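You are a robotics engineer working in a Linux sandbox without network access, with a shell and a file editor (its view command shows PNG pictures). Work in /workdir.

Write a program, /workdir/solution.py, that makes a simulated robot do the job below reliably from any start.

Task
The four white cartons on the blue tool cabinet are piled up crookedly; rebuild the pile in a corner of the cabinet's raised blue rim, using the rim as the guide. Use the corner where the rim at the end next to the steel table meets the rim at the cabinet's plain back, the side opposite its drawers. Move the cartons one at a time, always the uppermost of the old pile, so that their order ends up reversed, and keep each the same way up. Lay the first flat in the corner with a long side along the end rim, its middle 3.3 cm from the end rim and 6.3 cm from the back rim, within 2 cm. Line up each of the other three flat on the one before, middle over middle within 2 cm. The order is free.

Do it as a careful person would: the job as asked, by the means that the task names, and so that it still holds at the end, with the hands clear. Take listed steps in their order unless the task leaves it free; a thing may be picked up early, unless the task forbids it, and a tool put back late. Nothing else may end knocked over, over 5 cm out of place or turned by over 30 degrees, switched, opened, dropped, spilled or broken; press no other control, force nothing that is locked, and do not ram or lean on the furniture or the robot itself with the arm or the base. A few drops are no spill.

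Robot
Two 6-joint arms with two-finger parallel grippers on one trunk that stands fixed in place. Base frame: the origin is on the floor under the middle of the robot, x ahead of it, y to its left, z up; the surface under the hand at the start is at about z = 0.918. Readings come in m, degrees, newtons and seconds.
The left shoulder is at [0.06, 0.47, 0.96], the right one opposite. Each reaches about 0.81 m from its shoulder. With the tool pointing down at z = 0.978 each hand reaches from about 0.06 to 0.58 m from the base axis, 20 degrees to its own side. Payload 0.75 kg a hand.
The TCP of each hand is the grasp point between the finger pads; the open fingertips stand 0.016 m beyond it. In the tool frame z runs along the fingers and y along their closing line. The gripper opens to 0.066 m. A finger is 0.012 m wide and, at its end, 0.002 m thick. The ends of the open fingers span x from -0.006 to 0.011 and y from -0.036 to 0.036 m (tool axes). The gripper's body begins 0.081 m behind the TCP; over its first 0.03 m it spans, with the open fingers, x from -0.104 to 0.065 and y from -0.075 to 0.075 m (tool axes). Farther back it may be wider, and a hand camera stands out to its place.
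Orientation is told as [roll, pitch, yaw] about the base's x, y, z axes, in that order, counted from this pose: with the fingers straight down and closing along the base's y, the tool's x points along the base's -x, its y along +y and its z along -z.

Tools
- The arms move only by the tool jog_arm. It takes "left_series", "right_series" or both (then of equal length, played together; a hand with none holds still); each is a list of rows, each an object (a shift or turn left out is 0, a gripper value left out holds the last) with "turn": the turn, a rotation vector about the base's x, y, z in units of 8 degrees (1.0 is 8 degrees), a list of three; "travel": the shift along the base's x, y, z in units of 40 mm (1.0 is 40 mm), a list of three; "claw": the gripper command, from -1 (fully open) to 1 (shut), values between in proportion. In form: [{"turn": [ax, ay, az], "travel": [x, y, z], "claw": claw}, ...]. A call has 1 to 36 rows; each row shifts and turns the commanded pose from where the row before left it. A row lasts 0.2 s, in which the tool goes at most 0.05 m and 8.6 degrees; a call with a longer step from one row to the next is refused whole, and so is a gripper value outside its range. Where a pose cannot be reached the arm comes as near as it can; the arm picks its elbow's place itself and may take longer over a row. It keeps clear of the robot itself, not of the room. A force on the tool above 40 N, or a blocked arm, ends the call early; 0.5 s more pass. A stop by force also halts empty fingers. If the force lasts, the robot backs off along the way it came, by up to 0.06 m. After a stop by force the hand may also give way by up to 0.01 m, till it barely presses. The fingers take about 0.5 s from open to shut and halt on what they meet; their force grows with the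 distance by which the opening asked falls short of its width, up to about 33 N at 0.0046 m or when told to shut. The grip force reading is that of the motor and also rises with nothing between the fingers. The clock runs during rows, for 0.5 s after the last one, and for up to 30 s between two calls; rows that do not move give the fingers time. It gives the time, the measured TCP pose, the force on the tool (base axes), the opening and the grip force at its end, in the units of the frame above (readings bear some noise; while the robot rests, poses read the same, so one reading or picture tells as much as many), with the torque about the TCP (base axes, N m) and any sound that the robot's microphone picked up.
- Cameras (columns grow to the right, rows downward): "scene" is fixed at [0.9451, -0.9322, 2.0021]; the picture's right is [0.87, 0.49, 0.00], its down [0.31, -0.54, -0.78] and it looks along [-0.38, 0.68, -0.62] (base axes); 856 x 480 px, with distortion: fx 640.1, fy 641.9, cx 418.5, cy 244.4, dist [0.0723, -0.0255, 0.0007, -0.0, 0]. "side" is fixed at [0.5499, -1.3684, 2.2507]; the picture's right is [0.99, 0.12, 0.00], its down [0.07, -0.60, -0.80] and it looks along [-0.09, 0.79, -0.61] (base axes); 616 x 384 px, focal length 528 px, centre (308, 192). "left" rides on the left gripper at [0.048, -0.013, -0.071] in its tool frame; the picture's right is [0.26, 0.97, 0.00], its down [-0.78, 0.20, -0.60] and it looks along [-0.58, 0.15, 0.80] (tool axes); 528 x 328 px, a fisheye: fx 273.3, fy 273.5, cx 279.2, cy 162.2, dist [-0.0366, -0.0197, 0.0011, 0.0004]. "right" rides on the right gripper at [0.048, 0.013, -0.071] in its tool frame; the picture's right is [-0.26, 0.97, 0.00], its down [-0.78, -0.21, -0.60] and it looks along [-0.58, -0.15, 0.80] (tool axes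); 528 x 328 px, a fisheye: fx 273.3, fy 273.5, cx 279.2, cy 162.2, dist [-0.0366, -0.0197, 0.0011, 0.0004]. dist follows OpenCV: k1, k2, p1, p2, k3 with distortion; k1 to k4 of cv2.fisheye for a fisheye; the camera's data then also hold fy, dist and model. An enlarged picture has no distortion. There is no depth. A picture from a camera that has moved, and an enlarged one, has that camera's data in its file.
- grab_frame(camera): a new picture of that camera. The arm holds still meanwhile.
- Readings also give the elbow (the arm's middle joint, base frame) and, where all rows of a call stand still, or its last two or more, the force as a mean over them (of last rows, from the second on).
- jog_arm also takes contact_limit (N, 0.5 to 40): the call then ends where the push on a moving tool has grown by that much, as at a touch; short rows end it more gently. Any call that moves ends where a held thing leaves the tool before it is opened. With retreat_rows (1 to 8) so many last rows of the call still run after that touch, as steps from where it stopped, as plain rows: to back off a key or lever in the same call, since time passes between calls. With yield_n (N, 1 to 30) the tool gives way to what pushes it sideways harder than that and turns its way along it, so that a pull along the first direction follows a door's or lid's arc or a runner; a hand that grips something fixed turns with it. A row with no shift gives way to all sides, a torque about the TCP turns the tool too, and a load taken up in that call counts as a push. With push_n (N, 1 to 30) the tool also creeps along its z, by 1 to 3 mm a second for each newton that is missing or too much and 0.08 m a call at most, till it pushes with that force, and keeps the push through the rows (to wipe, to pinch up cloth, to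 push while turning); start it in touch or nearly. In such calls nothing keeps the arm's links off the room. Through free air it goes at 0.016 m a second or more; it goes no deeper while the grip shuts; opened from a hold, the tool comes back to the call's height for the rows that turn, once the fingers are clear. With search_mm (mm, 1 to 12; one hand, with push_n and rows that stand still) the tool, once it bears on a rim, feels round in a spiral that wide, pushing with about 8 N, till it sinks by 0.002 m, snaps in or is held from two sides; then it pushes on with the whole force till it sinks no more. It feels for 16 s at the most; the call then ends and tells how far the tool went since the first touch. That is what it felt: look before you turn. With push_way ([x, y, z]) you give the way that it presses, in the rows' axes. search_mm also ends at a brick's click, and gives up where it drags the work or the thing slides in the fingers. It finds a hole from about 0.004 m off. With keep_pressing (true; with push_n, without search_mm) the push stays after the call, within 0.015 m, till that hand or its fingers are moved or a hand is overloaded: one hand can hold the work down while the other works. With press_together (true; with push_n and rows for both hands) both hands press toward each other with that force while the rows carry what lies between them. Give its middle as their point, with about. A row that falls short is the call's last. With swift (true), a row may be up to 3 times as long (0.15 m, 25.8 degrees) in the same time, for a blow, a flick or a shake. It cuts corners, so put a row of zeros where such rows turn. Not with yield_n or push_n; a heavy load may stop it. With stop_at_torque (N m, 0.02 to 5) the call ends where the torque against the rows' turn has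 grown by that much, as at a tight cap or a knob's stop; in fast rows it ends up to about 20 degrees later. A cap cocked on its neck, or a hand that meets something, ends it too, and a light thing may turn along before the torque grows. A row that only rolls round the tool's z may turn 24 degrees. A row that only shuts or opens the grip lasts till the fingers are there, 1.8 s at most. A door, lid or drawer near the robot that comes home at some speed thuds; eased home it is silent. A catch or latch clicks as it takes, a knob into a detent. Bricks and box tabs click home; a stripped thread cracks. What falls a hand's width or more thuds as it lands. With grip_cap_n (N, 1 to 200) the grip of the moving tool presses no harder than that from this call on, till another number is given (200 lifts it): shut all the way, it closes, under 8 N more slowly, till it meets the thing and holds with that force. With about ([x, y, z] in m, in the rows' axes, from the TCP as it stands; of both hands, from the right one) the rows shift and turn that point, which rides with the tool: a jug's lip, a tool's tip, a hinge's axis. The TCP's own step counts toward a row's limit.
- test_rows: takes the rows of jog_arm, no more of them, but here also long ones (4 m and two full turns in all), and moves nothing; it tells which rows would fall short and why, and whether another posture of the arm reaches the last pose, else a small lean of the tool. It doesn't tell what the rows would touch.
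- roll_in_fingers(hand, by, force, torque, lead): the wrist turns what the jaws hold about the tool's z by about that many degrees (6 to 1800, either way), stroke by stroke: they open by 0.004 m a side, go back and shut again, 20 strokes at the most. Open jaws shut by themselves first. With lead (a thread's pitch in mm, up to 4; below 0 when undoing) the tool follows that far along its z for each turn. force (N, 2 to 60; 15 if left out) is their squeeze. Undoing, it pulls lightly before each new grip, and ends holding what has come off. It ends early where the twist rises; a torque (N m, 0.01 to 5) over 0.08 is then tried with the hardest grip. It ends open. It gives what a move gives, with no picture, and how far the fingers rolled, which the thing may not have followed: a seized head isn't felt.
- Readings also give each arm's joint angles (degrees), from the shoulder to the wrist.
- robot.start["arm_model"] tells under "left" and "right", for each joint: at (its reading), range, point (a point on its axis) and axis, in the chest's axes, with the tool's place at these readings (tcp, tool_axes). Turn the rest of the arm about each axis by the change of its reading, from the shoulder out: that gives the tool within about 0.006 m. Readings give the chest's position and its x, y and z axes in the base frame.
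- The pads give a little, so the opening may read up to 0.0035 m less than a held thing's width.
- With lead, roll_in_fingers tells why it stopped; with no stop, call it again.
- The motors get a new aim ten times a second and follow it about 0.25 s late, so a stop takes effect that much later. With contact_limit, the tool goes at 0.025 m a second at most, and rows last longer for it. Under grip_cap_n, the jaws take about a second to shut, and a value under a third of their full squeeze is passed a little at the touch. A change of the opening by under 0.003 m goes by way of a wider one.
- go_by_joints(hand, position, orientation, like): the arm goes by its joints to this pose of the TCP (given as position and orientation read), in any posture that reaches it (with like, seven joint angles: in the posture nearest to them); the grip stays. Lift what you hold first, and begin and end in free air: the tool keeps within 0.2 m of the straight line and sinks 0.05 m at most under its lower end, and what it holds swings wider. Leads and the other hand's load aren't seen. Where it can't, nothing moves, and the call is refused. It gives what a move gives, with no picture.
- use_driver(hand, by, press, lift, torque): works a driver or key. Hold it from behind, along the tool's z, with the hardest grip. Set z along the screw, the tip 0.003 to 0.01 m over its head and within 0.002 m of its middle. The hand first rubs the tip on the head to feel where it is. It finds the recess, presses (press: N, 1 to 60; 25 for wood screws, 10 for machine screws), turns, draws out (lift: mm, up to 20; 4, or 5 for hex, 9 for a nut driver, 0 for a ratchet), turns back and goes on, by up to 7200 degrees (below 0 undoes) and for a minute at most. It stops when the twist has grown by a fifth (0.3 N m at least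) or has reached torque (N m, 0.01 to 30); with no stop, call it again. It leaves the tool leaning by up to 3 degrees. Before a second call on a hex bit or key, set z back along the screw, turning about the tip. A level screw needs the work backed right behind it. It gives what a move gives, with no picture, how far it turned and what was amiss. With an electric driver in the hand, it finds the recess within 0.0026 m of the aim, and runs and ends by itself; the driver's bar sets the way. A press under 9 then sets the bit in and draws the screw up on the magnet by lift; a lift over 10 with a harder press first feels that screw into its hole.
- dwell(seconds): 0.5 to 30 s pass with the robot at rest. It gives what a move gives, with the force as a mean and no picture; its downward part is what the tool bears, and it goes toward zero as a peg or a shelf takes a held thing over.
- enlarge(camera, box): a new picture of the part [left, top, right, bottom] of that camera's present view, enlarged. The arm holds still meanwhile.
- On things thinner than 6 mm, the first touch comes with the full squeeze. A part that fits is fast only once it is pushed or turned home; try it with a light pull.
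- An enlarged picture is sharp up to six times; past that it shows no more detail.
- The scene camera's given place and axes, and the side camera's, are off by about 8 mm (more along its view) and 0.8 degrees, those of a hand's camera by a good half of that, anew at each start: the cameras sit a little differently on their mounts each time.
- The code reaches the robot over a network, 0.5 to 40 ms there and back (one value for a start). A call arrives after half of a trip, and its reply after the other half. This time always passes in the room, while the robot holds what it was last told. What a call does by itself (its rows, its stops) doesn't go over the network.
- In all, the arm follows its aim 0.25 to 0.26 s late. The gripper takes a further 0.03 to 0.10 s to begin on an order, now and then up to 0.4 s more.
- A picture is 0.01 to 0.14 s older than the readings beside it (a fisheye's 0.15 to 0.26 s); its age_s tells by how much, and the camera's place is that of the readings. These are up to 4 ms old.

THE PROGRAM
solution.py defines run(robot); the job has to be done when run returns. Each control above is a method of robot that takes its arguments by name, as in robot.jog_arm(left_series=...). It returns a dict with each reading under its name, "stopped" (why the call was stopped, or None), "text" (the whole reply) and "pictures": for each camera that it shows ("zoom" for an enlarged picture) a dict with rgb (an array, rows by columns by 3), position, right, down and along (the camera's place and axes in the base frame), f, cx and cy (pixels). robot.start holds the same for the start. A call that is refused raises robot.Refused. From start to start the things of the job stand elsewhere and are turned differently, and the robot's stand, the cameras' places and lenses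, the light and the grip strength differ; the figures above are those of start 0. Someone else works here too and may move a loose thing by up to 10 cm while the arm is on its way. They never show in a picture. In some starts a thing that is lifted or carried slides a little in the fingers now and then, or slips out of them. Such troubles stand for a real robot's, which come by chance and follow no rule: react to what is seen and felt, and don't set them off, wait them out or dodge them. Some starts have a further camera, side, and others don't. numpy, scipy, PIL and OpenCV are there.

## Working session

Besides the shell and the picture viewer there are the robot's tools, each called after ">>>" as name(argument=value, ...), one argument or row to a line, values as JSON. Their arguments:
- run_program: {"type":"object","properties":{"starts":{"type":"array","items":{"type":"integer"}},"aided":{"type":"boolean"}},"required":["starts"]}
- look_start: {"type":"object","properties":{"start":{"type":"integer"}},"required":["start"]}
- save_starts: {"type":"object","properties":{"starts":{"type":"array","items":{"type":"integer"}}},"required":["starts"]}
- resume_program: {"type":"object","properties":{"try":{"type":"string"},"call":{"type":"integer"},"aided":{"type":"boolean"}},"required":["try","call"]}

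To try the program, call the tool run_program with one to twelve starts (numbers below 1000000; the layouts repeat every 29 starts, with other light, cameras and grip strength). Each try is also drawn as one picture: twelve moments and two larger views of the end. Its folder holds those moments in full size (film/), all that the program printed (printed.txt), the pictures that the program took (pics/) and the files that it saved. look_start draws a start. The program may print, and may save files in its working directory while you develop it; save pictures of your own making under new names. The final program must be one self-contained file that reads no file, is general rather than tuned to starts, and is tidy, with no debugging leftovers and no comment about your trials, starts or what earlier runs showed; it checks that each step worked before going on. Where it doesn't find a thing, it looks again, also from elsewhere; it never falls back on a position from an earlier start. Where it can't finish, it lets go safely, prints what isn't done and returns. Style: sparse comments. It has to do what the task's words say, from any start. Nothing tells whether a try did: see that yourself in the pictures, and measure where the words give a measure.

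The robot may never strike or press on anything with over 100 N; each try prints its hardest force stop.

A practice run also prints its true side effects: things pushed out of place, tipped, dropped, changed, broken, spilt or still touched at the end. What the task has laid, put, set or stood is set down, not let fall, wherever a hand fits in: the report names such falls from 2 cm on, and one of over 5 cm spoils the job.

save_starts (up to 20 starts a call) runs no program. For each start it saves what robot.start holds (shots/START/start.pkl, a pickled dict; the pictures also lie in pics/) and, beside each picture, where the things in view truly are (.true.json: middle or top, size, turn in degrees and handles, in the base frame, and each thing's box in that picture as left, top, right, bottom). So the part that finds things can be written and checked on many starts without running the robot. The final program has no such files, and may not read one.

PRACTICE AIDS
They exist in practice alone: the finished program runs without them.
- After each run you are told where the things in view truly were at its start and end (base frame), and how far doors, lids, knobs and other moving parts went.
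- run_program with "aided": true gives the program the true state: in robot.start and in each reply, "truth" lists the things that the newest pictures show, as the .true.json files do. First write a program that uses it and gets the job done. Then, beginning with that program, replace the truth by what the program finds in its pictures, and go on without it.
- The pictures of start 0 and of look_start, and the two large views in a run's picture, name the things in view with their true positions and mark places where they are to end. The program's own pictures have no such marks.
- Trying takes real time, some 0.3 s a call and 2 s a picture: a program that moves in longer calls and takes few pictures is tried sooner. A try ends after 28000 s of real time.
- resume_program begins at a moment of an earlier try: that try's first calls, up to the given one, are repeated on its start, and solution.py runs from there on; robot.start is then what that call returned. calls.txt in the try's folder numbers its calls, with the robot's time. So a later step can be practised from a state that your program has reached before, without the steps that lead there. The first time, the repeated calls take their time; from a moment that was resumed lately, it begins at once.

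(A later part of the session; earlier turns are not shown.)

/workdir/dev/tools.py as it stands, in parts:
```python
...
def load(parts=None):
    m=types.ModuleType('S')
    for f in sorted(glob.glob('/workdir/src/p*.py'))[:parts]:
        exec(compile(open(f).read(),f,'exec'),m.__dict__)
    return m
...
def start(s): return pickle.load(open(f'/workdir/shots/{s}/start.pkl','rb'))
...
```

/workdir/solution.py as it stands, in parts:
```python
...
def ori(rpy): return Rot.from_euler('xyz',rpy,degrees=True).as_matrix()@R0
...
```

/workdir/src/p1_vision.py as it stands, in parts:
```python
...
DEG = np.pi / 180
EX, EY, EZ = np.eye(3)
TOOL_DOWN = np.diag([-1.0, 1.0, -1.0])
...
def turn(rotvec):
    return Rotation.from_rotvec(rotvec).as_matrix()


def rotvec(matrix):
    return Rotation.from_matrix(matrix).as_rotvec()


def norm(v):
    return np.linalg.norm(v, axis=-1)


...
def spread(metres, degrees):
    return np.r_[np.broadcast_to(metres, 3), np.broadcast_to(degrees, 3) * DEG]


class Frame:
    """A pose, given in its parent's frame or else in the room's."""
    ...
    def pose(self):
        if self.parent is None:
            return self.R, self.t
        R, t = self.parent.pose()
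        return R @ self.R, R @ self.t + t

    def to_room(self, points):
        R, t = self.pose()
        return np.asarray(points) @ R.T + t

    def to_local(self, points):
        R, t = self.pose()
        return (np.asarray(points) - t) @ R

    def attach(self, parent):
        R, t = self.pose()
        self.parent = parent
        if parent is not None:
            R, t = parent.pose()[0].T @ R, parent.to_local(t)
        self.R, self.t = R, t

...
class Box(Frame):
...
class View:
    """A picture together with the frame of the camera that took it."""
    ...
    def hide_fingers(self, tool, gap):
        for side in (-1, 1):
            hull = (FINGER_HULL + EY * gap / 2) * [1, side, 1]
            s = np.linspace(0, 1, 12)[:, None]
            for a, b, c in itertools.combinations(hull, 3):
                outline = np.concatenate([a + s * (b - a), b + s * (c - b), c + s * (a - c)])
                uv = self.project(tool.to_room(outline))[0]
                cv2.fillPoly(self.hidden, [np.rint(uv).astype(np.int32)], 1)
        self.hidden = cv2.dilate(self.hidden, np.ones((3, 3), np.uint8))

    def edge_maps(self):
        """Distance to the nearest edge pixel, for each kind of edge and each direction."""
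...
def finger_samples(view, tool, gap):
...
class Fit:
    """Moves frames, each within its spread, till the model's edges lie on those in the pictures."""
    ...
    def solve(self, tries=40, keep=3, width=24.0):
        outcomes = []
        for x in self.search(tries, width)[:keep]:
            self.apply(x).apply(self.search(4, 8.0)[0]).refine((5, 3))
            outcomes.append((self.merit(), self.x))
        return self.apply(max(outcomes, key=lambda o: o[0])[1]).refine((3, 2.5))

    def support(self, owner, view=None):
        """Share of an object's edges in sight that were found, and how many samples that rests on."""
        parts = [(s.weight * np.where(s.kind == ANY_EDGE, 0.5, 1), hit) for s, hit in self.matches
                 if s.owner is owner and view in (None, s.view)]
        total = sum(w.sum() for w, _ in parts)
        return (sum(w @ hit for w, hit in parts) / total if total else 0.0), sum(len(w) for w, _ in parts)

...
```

```bash
cd /workdir; cat > /tmp/a.py <<'E'
from dev.tools import *
from dev.kin import *
d=start(0)
print(d.keys())
print(json.dumps(d['arm_model']['left'],default=lambda x:np.round(x,3).tolist())[:1500])
print([ (k,v) for k,v in d.items() if 'chest' in k])
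print({tuple(np.round(start(s)['chest position'],2)) for s in range(40)})
M=pickle.load(open('runs/005_start13/mov.pkl','rb'))
prev={}
for tag,h,p,R,r in M:
    qc=ik(h,p,R); q=ik(h,np.array(r[h+'_position']),ori(r[h+'_orientation']))
    if h=='left': print('%-8s'%tag,'q',fmt(q),'dq',fmt(q-prev.get(h,q),'%6.2f'),'u',fmt(qc-q,'%5.2f'))
    prev[h]=q
print(r['left_position'],r['left_orientation'])
E
./py /tmp/a.py
```

```text
dict_keys(['stopped', 'text', 'time_s', 'left_position', 'left_orientation', 'left_contact_force', 'left_ft_torque', 'left_finger_gap', 'left_grip_force', 'left_joint angles', 'left_elbow', 'right_position', 'right_orientation', 'right_contact_force', 'right_ft_torque', 'right_finger_gap', 'right_grip_force', 'right_joint angles', 'right_elbow', 'chest position', 'chest axes', 'pictures', 'arm_model'])
{"at": [35.38, -13.54, 0.01, 74.3, 0.13, 119.71, 35.35], "range": [[-175.0, 175.0], [-104.0, 70.0], [0.0, 0.0], [2.0, 178.0], [-175.0, 175.0], [-105.0, 126.0], [-175.0, 175.0]], "point": [[0.06, 0.47, -0.048], [0.06, 0.47, 0.0], [0.06, 0.47, 0.0], [0.0499, 0.4771, 0.3056], [0.1922, 0.3761, 0.4033], [0.2634, 0.3256, 0.4521], [0.2626, 0.3259, 0.3474]], "axis": [[0.0, 0.0, -1.0], [0.579, 0.8153, 0.0], [0.0, 0.0, 0.0], [0.579, 0.8153, 0.0], [-0.7115, 0.5052, -0.4884], [0.5799, 0.8147, -0.0019], [0.0078, -0.0032, 1.0]], "slides": [false, false, false, false, false, false, false], "tcp": [0.2619, 0.3262, 0.2524], "tool_axes": [[-1.0, 0.0008, 0.007], [0.0009, 1.0, 0.0032], [-0.007, 0.0032, -1.0]]}
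[('chest position', [-0.0002, 0.0002, 0.9599]), ('chest axes', [[1.0, 0.0, 0.0], [0.0, 1.0, 0.0], [0.0, 0.0, 1.0]])]
{(np.float64(-0.0), np.float64(0.0), np.float64(0.96))}
         q   50.5  -26.1  111.7  -40.0   64.4   57.4 dq   0.00   0.00   0.00   0.00   0.00   0.00 u  0.68 -0.53  0.41 -1.35  0.23  1.87
         q   35.0   -6.8   69.2   -0.1  117.1   35.0 dq -15.50  19.27 -42.54  39.85  52.71 -22.37 u  0.31  0.46  0.40  0.14 -0.33  0.28
pre      q   46.9   22.8   43.9  -17.5   96.0   42.4 dq  11.92  29.61 -25.33 -17.38 -21.11   7.36 u  0.29  0.76 -1.02 -0.64 -0.26  0.12
arr      q   42.9   27.8   45.1  -16.5   87.8   40.8 dq  -4.07   5.03   1.28   1.04  -8.21  -1.55 u  0.02  1.30 -1.36 -0.23  0.53 -0.27
z4       q   42.8   28.1   44.8  -16.5   88.2   40.6 dq  -0.02   0.34  -0.31  -0.00   0.38  -0.28 u  0.03  1.39 -2.59 -0.22  1.21 -0.30
z8       q   42.8   28.9   42.6  -16.5   89.5   40.1 dq  -0.05   0.78  -2.20   0.03   1.34  -0.45 u  0.09  1.09 -2.02 -0.25  0.96 -0.18
z12      q   42.8   29.4   40.9  -16.4   90.7   39.8 dq  -0.02   0.48  -1.71   0.05   1.13  -0.27 u  0.11  1.15 -2.05 -0.30  0.98 -0.26
z16      q   42.8   29.8   39.7  -16.4   91.4   39.6 dq   0.01   0.38  -1.20  -0.01   0.79  -0.22 u  0.10  1.37 -2.71 -0.31  1.40 -0.39
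z20      q   42.8   30.1   38.5  -16.4   92.2   39.4 dq   0.01   0.36  -1.17  -0.01   0.78  -0.22 u  0.09  1.70 -3.57 -0.32  1.90 -0.56
z16      q   42.7   30.3   38.6  -16.4   92.1   39.3 dq  -0.03   0.14   0.01   0.05  -0.18  -0.08 u  0.12  0.87 -1.55 -0.34  0.79 -0.09
z12      q   42.8   30.2   40.2  -16.4   91.0   39.5 dq   0.03  -0.04   1.69  -0.03  -1.04   0.22 u  0.10  0.30 -1.37 -0.30  0.62  0.05
z8       q   42.8   30.0   41.8  -16.4   89.8   39.8 dq  -0.02  -0.20   1.56   0.03  -1.20   0.28 u  0.12 -0.03 -1.20 -0.32  0.67  0.12
z4       q   42.8   30.1   43.2  -16.4   89.0   40.2 dq   0.01   0.04   1.36   0.02  -0.84   0.40 u  0.11 -0.55 -0.93 -0.34  0.41  0.05
z0       q   42.8   30.0   44.1  -16.5   88.3   40.5 dq   0.02  -0.09   0.90  -0.09  -0.70   0.24 u  0.09 -0.89 -0.29 -0.26  0.06  0.12
y4       q   42.6   30.0   45.6  -16.3   87.4   40.5 dq  -0.21  -0.01   1.57   0.12  -0.83   0.05 u -0.04 -1.77 -0.37 -0.27  0.21 -0.07
y8       q   42.3   28.9   47.4  -16.3   86.7   40.5 dq  -0.31  -1.06   1.77   0.05  -0.74   0.00 u -0.08 -1.57 -0.71 -0.22  0.30 -0.23
y12      q   42.0   28.1   49.1  -16.2   85.9   40.5 dq  -0.27  -0.85   1.65   0.06  -0.84  -0.03 u -0.16 -1.54 -1.00 -0.17  0.54 -0.38
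y16      q   41.5   27.5   49.9  -16.1   85.5   40.1 dq  -0.48  -0.59   0.82   0.14  -0.35  -0.39 u -0.04 -1.74 -0.53 -0.20  0.31 -0.18
y20      q   41.1   26.8   50.9  -16.0   85.1   39.8 dq  -0.37  -0.68   0.98   0.10  -0.39  -0.27 u -0.03 -1.83 -0.26 -0.20  0.14 -0.12
y16      q   41.1   26.8   50.7  -16.0   85.2   39.8 dq   0.00  -0.04  -0.16   0.02   0.05  -0.05 u  0.33 -1.02 -1.35 -0.32  0.64  0.14
y12      q   41.5   26.7   49.9  -15.9   85.5   39.9 dq   0.40  -0.07  -0.78   0.03   0.29   0.13 u  0.29 -0.16 -1.87 -0.46  0.94  0.19
y8       q   41.9   26.7   48.6  -16.1   86.0   40.2 dq   0.39   0.05  -1.29  -0.12   0.53   0.30 u  0.26  0.61 -1.94 -0.45  1.02  0.07
y4       q   42.3   27.4   46.8  -16.1   86.8   40.3 dq   0.34   0.60  -1.80  -0.08   0.85   0.07 u  0.27  0.86 -1.56 -0.47  0.81  0.16
y0       q   42.5   28.3   45.4  -16.2   87.4   40.4 dq   0.27   0.90  -1.41  -0.08   0.56   0.11 u  0.35  0.85 -1.65 -0.49  0.93  0.20
x4       q   42.8   28.2   46.2  -16.3   87.3   40.8 dq   0.30  -0.07   0.73  -0.07  -0.06   0.47 u  0.37 -0.04 -0.77 -0.53  0.45  0.22
x8       q   43.1   28.2   47.6  -16.4   87.0   41.2 dq   0.28   0.03   1.45  -0.09  -0.29   0.40 u  0.42 -0.99 -0.69 -0.55  0.25  0.30
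x12      q   43.7   28.0   48.8  -16.6   86.8   41.8 dq   0.55  -0.20   1.17  -0.22  -0.20   0.60 u  0.19 -1.68 -0.40 -0.44 -0.00  0.17
x16      q   44.0   27.0   50.6  -16.7   86.1   42.5 dq   0.33  -1.04   1.82  -0.13  -0.77   0.63 u  0.19 -1.49 -0.82 -0.43  0.34  0.01
x20      q   44.4   26.4   51.4  -16.8   86.0   42.8 dq   0.39  -0.59   0.80  -0.08  -0.12   0.33 u  0.15 -1.72 -0.29 -0.46  0.07  0.14
x16      q   44.2   26.4   51.0  -16.9   85.9   42.5 dq  -0.19  -0.01  -0.34  -0.07  -0.01  -0.27 u  0.00 -0.89 -1.28 -0.27  0.47 -0.06
x12      q   44.0   26.4   49.6  -16.8   86.2   42.2 dq  -0.21   0.02  -1.42   0.05   0.24  -0.32 u -0.12 -0.06 -1.26 -0.21  0.66 -0.21
x8       q   43.7   26.5   48.5  -16.8   86.5   41.8 dq  -0.31   0.05  -1.10   0.09   0.27  -0.41 u -0.15  0.78 -1.61 -0.19  0.84 -0.28
x4       q   43.3   27.2   47.3  -16.6   86.8   41.3 dq  -0.39   0.74  -1.25   0.13   0.37  -0.51 u -0.09  0.95 -1.90 -0.21  0.96 -0.25
x0       q   42.9   28.0   46.1  -16.5   87.1   41.0 dq  -0.33   0.76  -1.14   0.08   0.30  -0.32 u -0.08  1.15 -2.36 -0.18  1.20 -0.41
up       q   45.0   27.9   42.3  -17.0   93.6   40.9 dq   2.00  -0.04  -3.85  -0.44   6.50  -0.14 u  0.45 -1.13 -2.76 -0.61  1.67  0.05
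still    q   45.0   27.8   42.4  -17.1   93.6   41.0 dq   0.06  -0.13   0.13  -0.11  -0.03   0.14 u  0.39 -0.99 -2.89 -0.50  1.69 -0.08
still10  q   45.0   27.8   42.0  -17.1   93.8   40.9 dq   0.01   0.02  -0.37   0.00   0.20  -0.10 u  0.38 -1.01 -2.52 -0.50  1.50  0.01
dwell    q   45.0   27.6   42.0  -17.0   93.8   40.9 dq  -0.01  -0.17  -0.05   0.06   0.03   0.02 u  0.40 -0.84 -2.46 -0.55  1.46 -0.01
slow     q   42.9   28.3   44.3  -16.6   88.2   40.7 dq  -2.05   0.67   2.31   0.48  -5.65  -0.17 u -0.08  0.80 -0.53 -0.16  0.14 -0.17
still10  q   42.9   28.3   44.6  -16.6   88.1   40.8 dq  -0.01  -0.02   0.28  -0.01  -0.11   0.06 u -0.06  0.82 -0.81 -0.15  0.26 -0.23
         q   51.8   14.0   66.0  -19.2   85.5   50.6 dq   8.91 -14.31  21.38  -2.61  -2.58   9.78 u  0.41 -1.44 -0.33 -0.40  0.63  0.28
         q   67.1   31.5   65.0  -28.5   73.5   72.6 dq  15.22  17.54  -0.95  -9.32 -12.03  21.97 u -0.12  1.04 -2.35 -0.08  0.64 -0.24
         q   26.6   -5.2  112.8    5.2   64.7  -25.1 dq -40.42 -36.72  47.82  33.71  -8.80 -97.63 u  0.67 -1.29  0.69 -0.93 -0.88  0.80
         q   34.6   -6.4   68.7    0.4  117.5   34.6 dq   7.91  -1.17 -44.16  -4.84  52.80  59.70 u  0.76 -0.01  0.91 -0.37 -0.68  0.69
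[0.3011, 0.301, 1.2058] [-0.4, 0.2, -0.2]
```

```bash
cd /workdir; cat > src/p2_arm.py <<'E'


SHOULDERS = {"left": np.array([0.06, 0.47, 0.96]), "right": np.array([0.06, -0.47, 0.96])}
UPPER_ARM, FOREARM, WRIST = 0.3059, 0.3, 0.2
# Joint order: base turn, upper arm from upright, elbow bend, wrist roll, wrist bend, tool roll.
PLAN_LIMITS = np.array([[-150, -60, 20, -150, 12, -160], [150, 76, 150, 150, 121, 160]]) * DEG
AIM_LIMITS = np.array([[-172, -88, 12, -172, -100, -172], [172, 80, 162, 172, 124, 172]]) * DEG
OPEN_GAP = 0.066
PAD = np.array([0.0035, 0.0, 0.016])
HAND_PARTS = (((0.169, 0.15, 0.044), (-0.0195, 0, -0.103)), ((0.08, 0.08, 0.11), (0, 0, -0.18)))


class Trouble(Exception):
    """A step went wrong; the job can go on after a new look."""


class Halt(Exception):
    """The job cannot go on."""


def about(axis, angles):
    angles = np.asarray(angles, float)
    return turn(np.outer(angles.ravel(), axis)).reshape(angles.shape + (3, 3))


def joint_angles(hand, R, t):
    wrist = t - WRIST * R[..., 2] - SHOULDERS[hand]
    bend = np.arccos(np.clip((norm(wrist) ** 2 - UPPER_ARM ** 2 - FOREARM ** 2) / (2 * UPPER_ARM * FOREARM), -1, 1))
    base = np.arctan2(wrist[..., 1], wrist[..., 0])
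    lift = (np.arctan2(norm(wrist[..., :2]), wrist[..., 2])
            - np.arctan2(FOREARM * np.sin(bend), UPPER_ARM + FOREARM * np.cos(bend)))
    M = np.swapaxes(about(EZ, base) @ about(EY, lift + bend), -1, -2) @ R
    return np.stack([base, lift, bend, np.arctan2(M[..., 1, 2], M[..., 0, 2]), np.arccos(np.clip(M[..., 2, 2], -1, 1)),
                     np.arctan2(M[..., 2, 1], -M[..., 2, 0])], -1)


def links(hand, q):
    """Axes and far end of the upper arm, the forearm and the tool."""
    q = np.moveaxis(q, -1, 0)
    upper = about(EZ, q[0]) @ about(EY, q[1])
    fore = upper @ about(EY, q[2])
    tool = fore @ about(EZ, q[3]) @ about(EY, q[4]) @ about(EZ, q[5])
    elbow = SHOULDERS[hand] + UPPER_ARM * upper[..., 2]
    wrist = elbow + FOREARM * fore[..., 2]
    return (upper, elbow), (fore, wrist), (tool, wrist + WRIST * tool[..., 2])


def friction_lag(q):
    """How far each joint trails its aim while it turns; this grows with the weight it bears."""
    fore = FOREARM * np.abs(np.sin(q[..., 1] + q[..., 2]))
    reach = np.abs(UPPER_ARM * np.sin(q[..., 1]) + fore)
    return np.stack(np.broadcast_arrays(0.22, 0.15 + 2.0 * reach, 0.1 + 1.4 * fore, 0.12, 0.25, 0.2), -1) * DEG


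def joint_room(q):
    return np.minimum(q - PLAN_LIMITS[0], PLAN_LIMITS[1] - q).min(-1)


def path_through(poses):
    """Close-set poses along which the wrist runs straight from each pose to the next."""
    Rs, ts = [poses[0].R[None]], [poses[0].t[None]]
    for a, b in zip(poses, poses[1:]):
        swing = rotvec(b.R @ a.R.T)
        start, end = (pose.t - WRIST * pose.R[:, 2] for pose in (a, b))
        count = 2 + int((norm(end - start) + WRIST * norm(swing)) / 0.008)
        s = np.arange(1, count + 1)[:, None] / count
        Rs.append(turn(s * swing) @ a.R)
        ts.append(start + s * (end - start) + WRIST * Rs[-1][..., 2])
    return np.concatenate(Rs), np.concatenate(ts)


def camera_frame(picture):
    axes = np.array([picture["right"], picture["down"], picture["along"]]).T
    return Frame(turn(rotvec(axes)), picture["position"])


class Arm:
    """One arm. Its tool frame is where the pictures put the tool, which is not quite where the motors do."""

    def __init__(self, robot, hand):
        self.robot, self.hand = robot, hand
        self.tool = Frame()
        self.error = Frame()
        self.mount = None
        self.load = None
        self.read(robot.start)
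        self.restart()

    def read(self, reply):
        R = Rotation.from_euler("xyz", reply[self.hand + "_orientation"], degrees=True).as_matrix() @ TOOL_DOWN
        self.reading = Frame(R, reply[self.hand + "_position"])
        self.q = joint_angles(self.hand, self.reading.R, self.reading.t)
        self.gap = reply[self.hand + "_finger_gap"]
        self.reset_tool()

    def reset_tool(self):
        self.tool.R, self.tool.t = self.error.R @ self.reading.R, self.reading.t + self.error.t

    def accept_tool(self):
        self.error = Frame(self.tool.R @ self.reading.R.T, self.tool.t - self.reading.t)

    def restart(self):
        self.aim = self.reading
        self.bias = Frame()
        self.sense = np.zeros(6)

    def joints_for(self, R, t):
        return joint_angles(self.hand, self.error.R.T @ R, t - self.error.t)

    def boxes(self):
        R, t = self.tool.pose()
        fingers = [((0.03, 0.02, 0.097), (0, side * (self.gap / 2 + 0.01), -0.0325)) for side in (-1, 1)]
        parts = [Box(size, R, t + R @ centre) for size, centre in (*fingers, *HAND_PARTS)]
        return parts + [Box((0.08, 0.08, 0.36), axes, end - 0.15 * axes[:, 2]) for axes, end in links(self.hand, self.q)[:2]]

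    def jog(self, rows):
        for first in range(0, len(rows), 36):
            reply = self.robot.jog_arm(**{self.hand + "_series": rows[first:first + 36]})
            self.read(reply)
            if reply["stopped"]:
                self.restart()
                raise Trouble(f"the {self.hand} arm was stopped: {reply['stopped']}")

    def follow(self, poses, pace=0.035):
        """Goes through the poses at pace metres a row, aiming ahead by what friction holds each joint back."""
        R, t = path_through([self.tool, *poses])
        q = np.unwrap(self.joints_for(R, t), axis=0)
        effort = np.maximum(norm(np.diff(t, axis=0)) / pace, np.abs(np.diff(q, axis=0)).max(1) / (8 * DEG))
        effort = np.r_[0, np.cumsum(effort)]
        count = int(effort[-1] + min(effort[-1], 2)) + 1
        speed = np.minimum(1, np.minimum(np.arange(count) + 0.5, count - 0.5 - np.arange(count)) / 2)
        times = np.r_[0, np.cumsum(speed)] / speed.sum() * effort[-1]
        q = np.stack([np.interp(times, effort, column) for column in q.T], -1)
        rows = []
        for i, here in enumerate(q):
            ahead = q[min(i + 2, count)] - here
            self.sense = np.where(np.abs(ahead) > 0.04 * DEG, np.sign(ahead), self.sense)
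            R, t = links(self.hand, np.clip(here + self.sense * friction_lag(here), *AIM_LIMITS))[2]
            aim = Frame(self.bias.R @ R, t + self.bias.t)
            shift, swing = (aim.t - self.aim.t) / 0.04, rotvec(aim.R @ self.aim.R.T) / (8 * DEG)
            parts = 1 + int(max(norm(shift) / 1.2, norm(swing)))
            rows += [{"travel": (shift / parts).tolist(), "turn": (swing / parts).tolist()}] * parts
            self.aim = aim
        self.jog(rows)
        R, t = links(self.hand, self.q + self.sense * friction_lag(self.q))[2]
        self.bias = Frame(self.aim.R @ R.T, self.aim.t - t)

    def settle(self, pose, tolerance, tries=3):
        for _ in range(tries):
            if norm(pose.t - self.tool.t) < tolerance and norm(rotvec(pose.R @ self.tool.R.T)) < 1.5 * DEG:
                break
            self.follow([pose], 0.015)

    def centre_on(self, box, tolerance=0.0007):
        """Brings the pads over the box's middle plane with the base joint alone, which has the least friction."""
        across = box.pose()[0][:, 1]
        for _ in range(4):
            pad = self.tool.to_room(PAD)
            off = box.to_local(pad)[1]
            lever = np.cross(EZ, pad - SHOULDERS[self.hand]) @ across
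            if abs(off) < tolerance:
                break
            if abs(lever) > 0.15:
                swing = turn(EZ * -off / lever)
                self.follow([Frame(swing @ self.tool.R, SHOULDERS[self.hand] + swing @ (self.tool.t - SHOULDERS[self.hand]))])
            else:
                self.follow([Frame(self.tool.R, self.tool.t - off * across)])
        return abs(box.to_local(self.tool.to_room(PAD))[1])

    def set_claw(self, claw):
        self.jog([{"claw": claw}] * 4)

    def look(self):
        self.read(self.robot.dwell(seconds=0.5))
        picture = self.robot.grab_frame(camera=self.hand)["pictures"][self.hand]
        mount = self.mount
        if mount is None:
            mount = camera_frame(picture)
            mount.attach(self.reading)
        view = View(picture, Frame(mount.R, mount.t, self.tool))
        if self.mount is not None:
            view.hide_fingers(self.tool, self.gap)
        return view

    def calibrate(self):
        """Places the hand camera by the outline of the open fingers; gives the view, or None if they don't show well."""
        view = self.look()
        fit = Fit(lambda: finger_samples(view, self.tool, self.gap), {view.camera: spread(0.0045, 0.4)}).solve()
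        share, count = fit.support(self.tool)
        if share < 0.7 or count < 20:
            return None
        self.mount = Frame(view.camera.R, view.camera.t)
        view.hide_fingers(self.tool, self.gap)
        return view
E
python3 - <<'E'
import re
p='/workdir/src/p1_vision.py'
s=open(p).read()
s=s.replace("""        self.hidden = cv2.dilate(self.hidden, np.ones((3, 3), np.uint8))
""","""        self.hidden = cv2.dilate(self.hidden, np.ones((3, 3), np.uint8))
        self._maps = None
""")
open(p,'w').write(s)
E
cat runs/005_start13/pics/004_right.json; cat runs/003_start0/calls.txt | grep -n enlarge | head; ls runs/003_start0/pics | head -40; grep -n enlarge runs/003_start0/solution.py
```

```text
{"position": [0.1188, -0.2407, 1.199], "right": [0.1667, 0.9665, 0.1952], "down": [0.0432, -0.2049, 0.9778], "along": [0.9851, -0.1545, -0.0759], "f": 273.3, "cx": 279.2, "cy": 162.2, "fy": 273.5, "dist": [-0.0366, -0.0197, 0.0011, 0.0004], "model": "fisheye", "age_s": 0.179}7:7 4.9 s enlarge
18:18 12.2 s enlarge
21:21 13.6 s enlarge
26:26 16.8 s enlarge
000_left.json
000_left.png
000_right.json
000_right.png
000_scene.json
000_scene.png
000_side.json
000_side.png
004_left.json
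004_left.png
006_left.json
006_left.png
007_zoom.json
007_zoom.png
019_left.json
019_left.png
020_zoom.json
020_zoom.png
022_left.json
022_left.png
023_zoom.json
023_zoom.png
025_left.json
025_left.png
027_left.json
027_left.png
028_zoom.json
028_zoom.png
30:    r=robot.enlarge(camera='left',box=[140,40,440,260]); LOG.append(r); print(r['text'],{k:(v if k!='rgb' else v.shape) for k,v in r['pictures']['zoom'].items()})
35:    r=robot.enlarge(camera='scene',box=[340,20,640,420]); LOG.append(r); print(r['text'],{k:(v if k!='rgb' else v.shape) for k,v in r['pictures']['zoom'].items()})
38:    r=robot.enlarge(camera='side',box=[220,90,380,230]); LOG.append(r)
43:    r=robot.enlarge(camera='scene',box=[320,200,480,380]); LOG.append(r)
```

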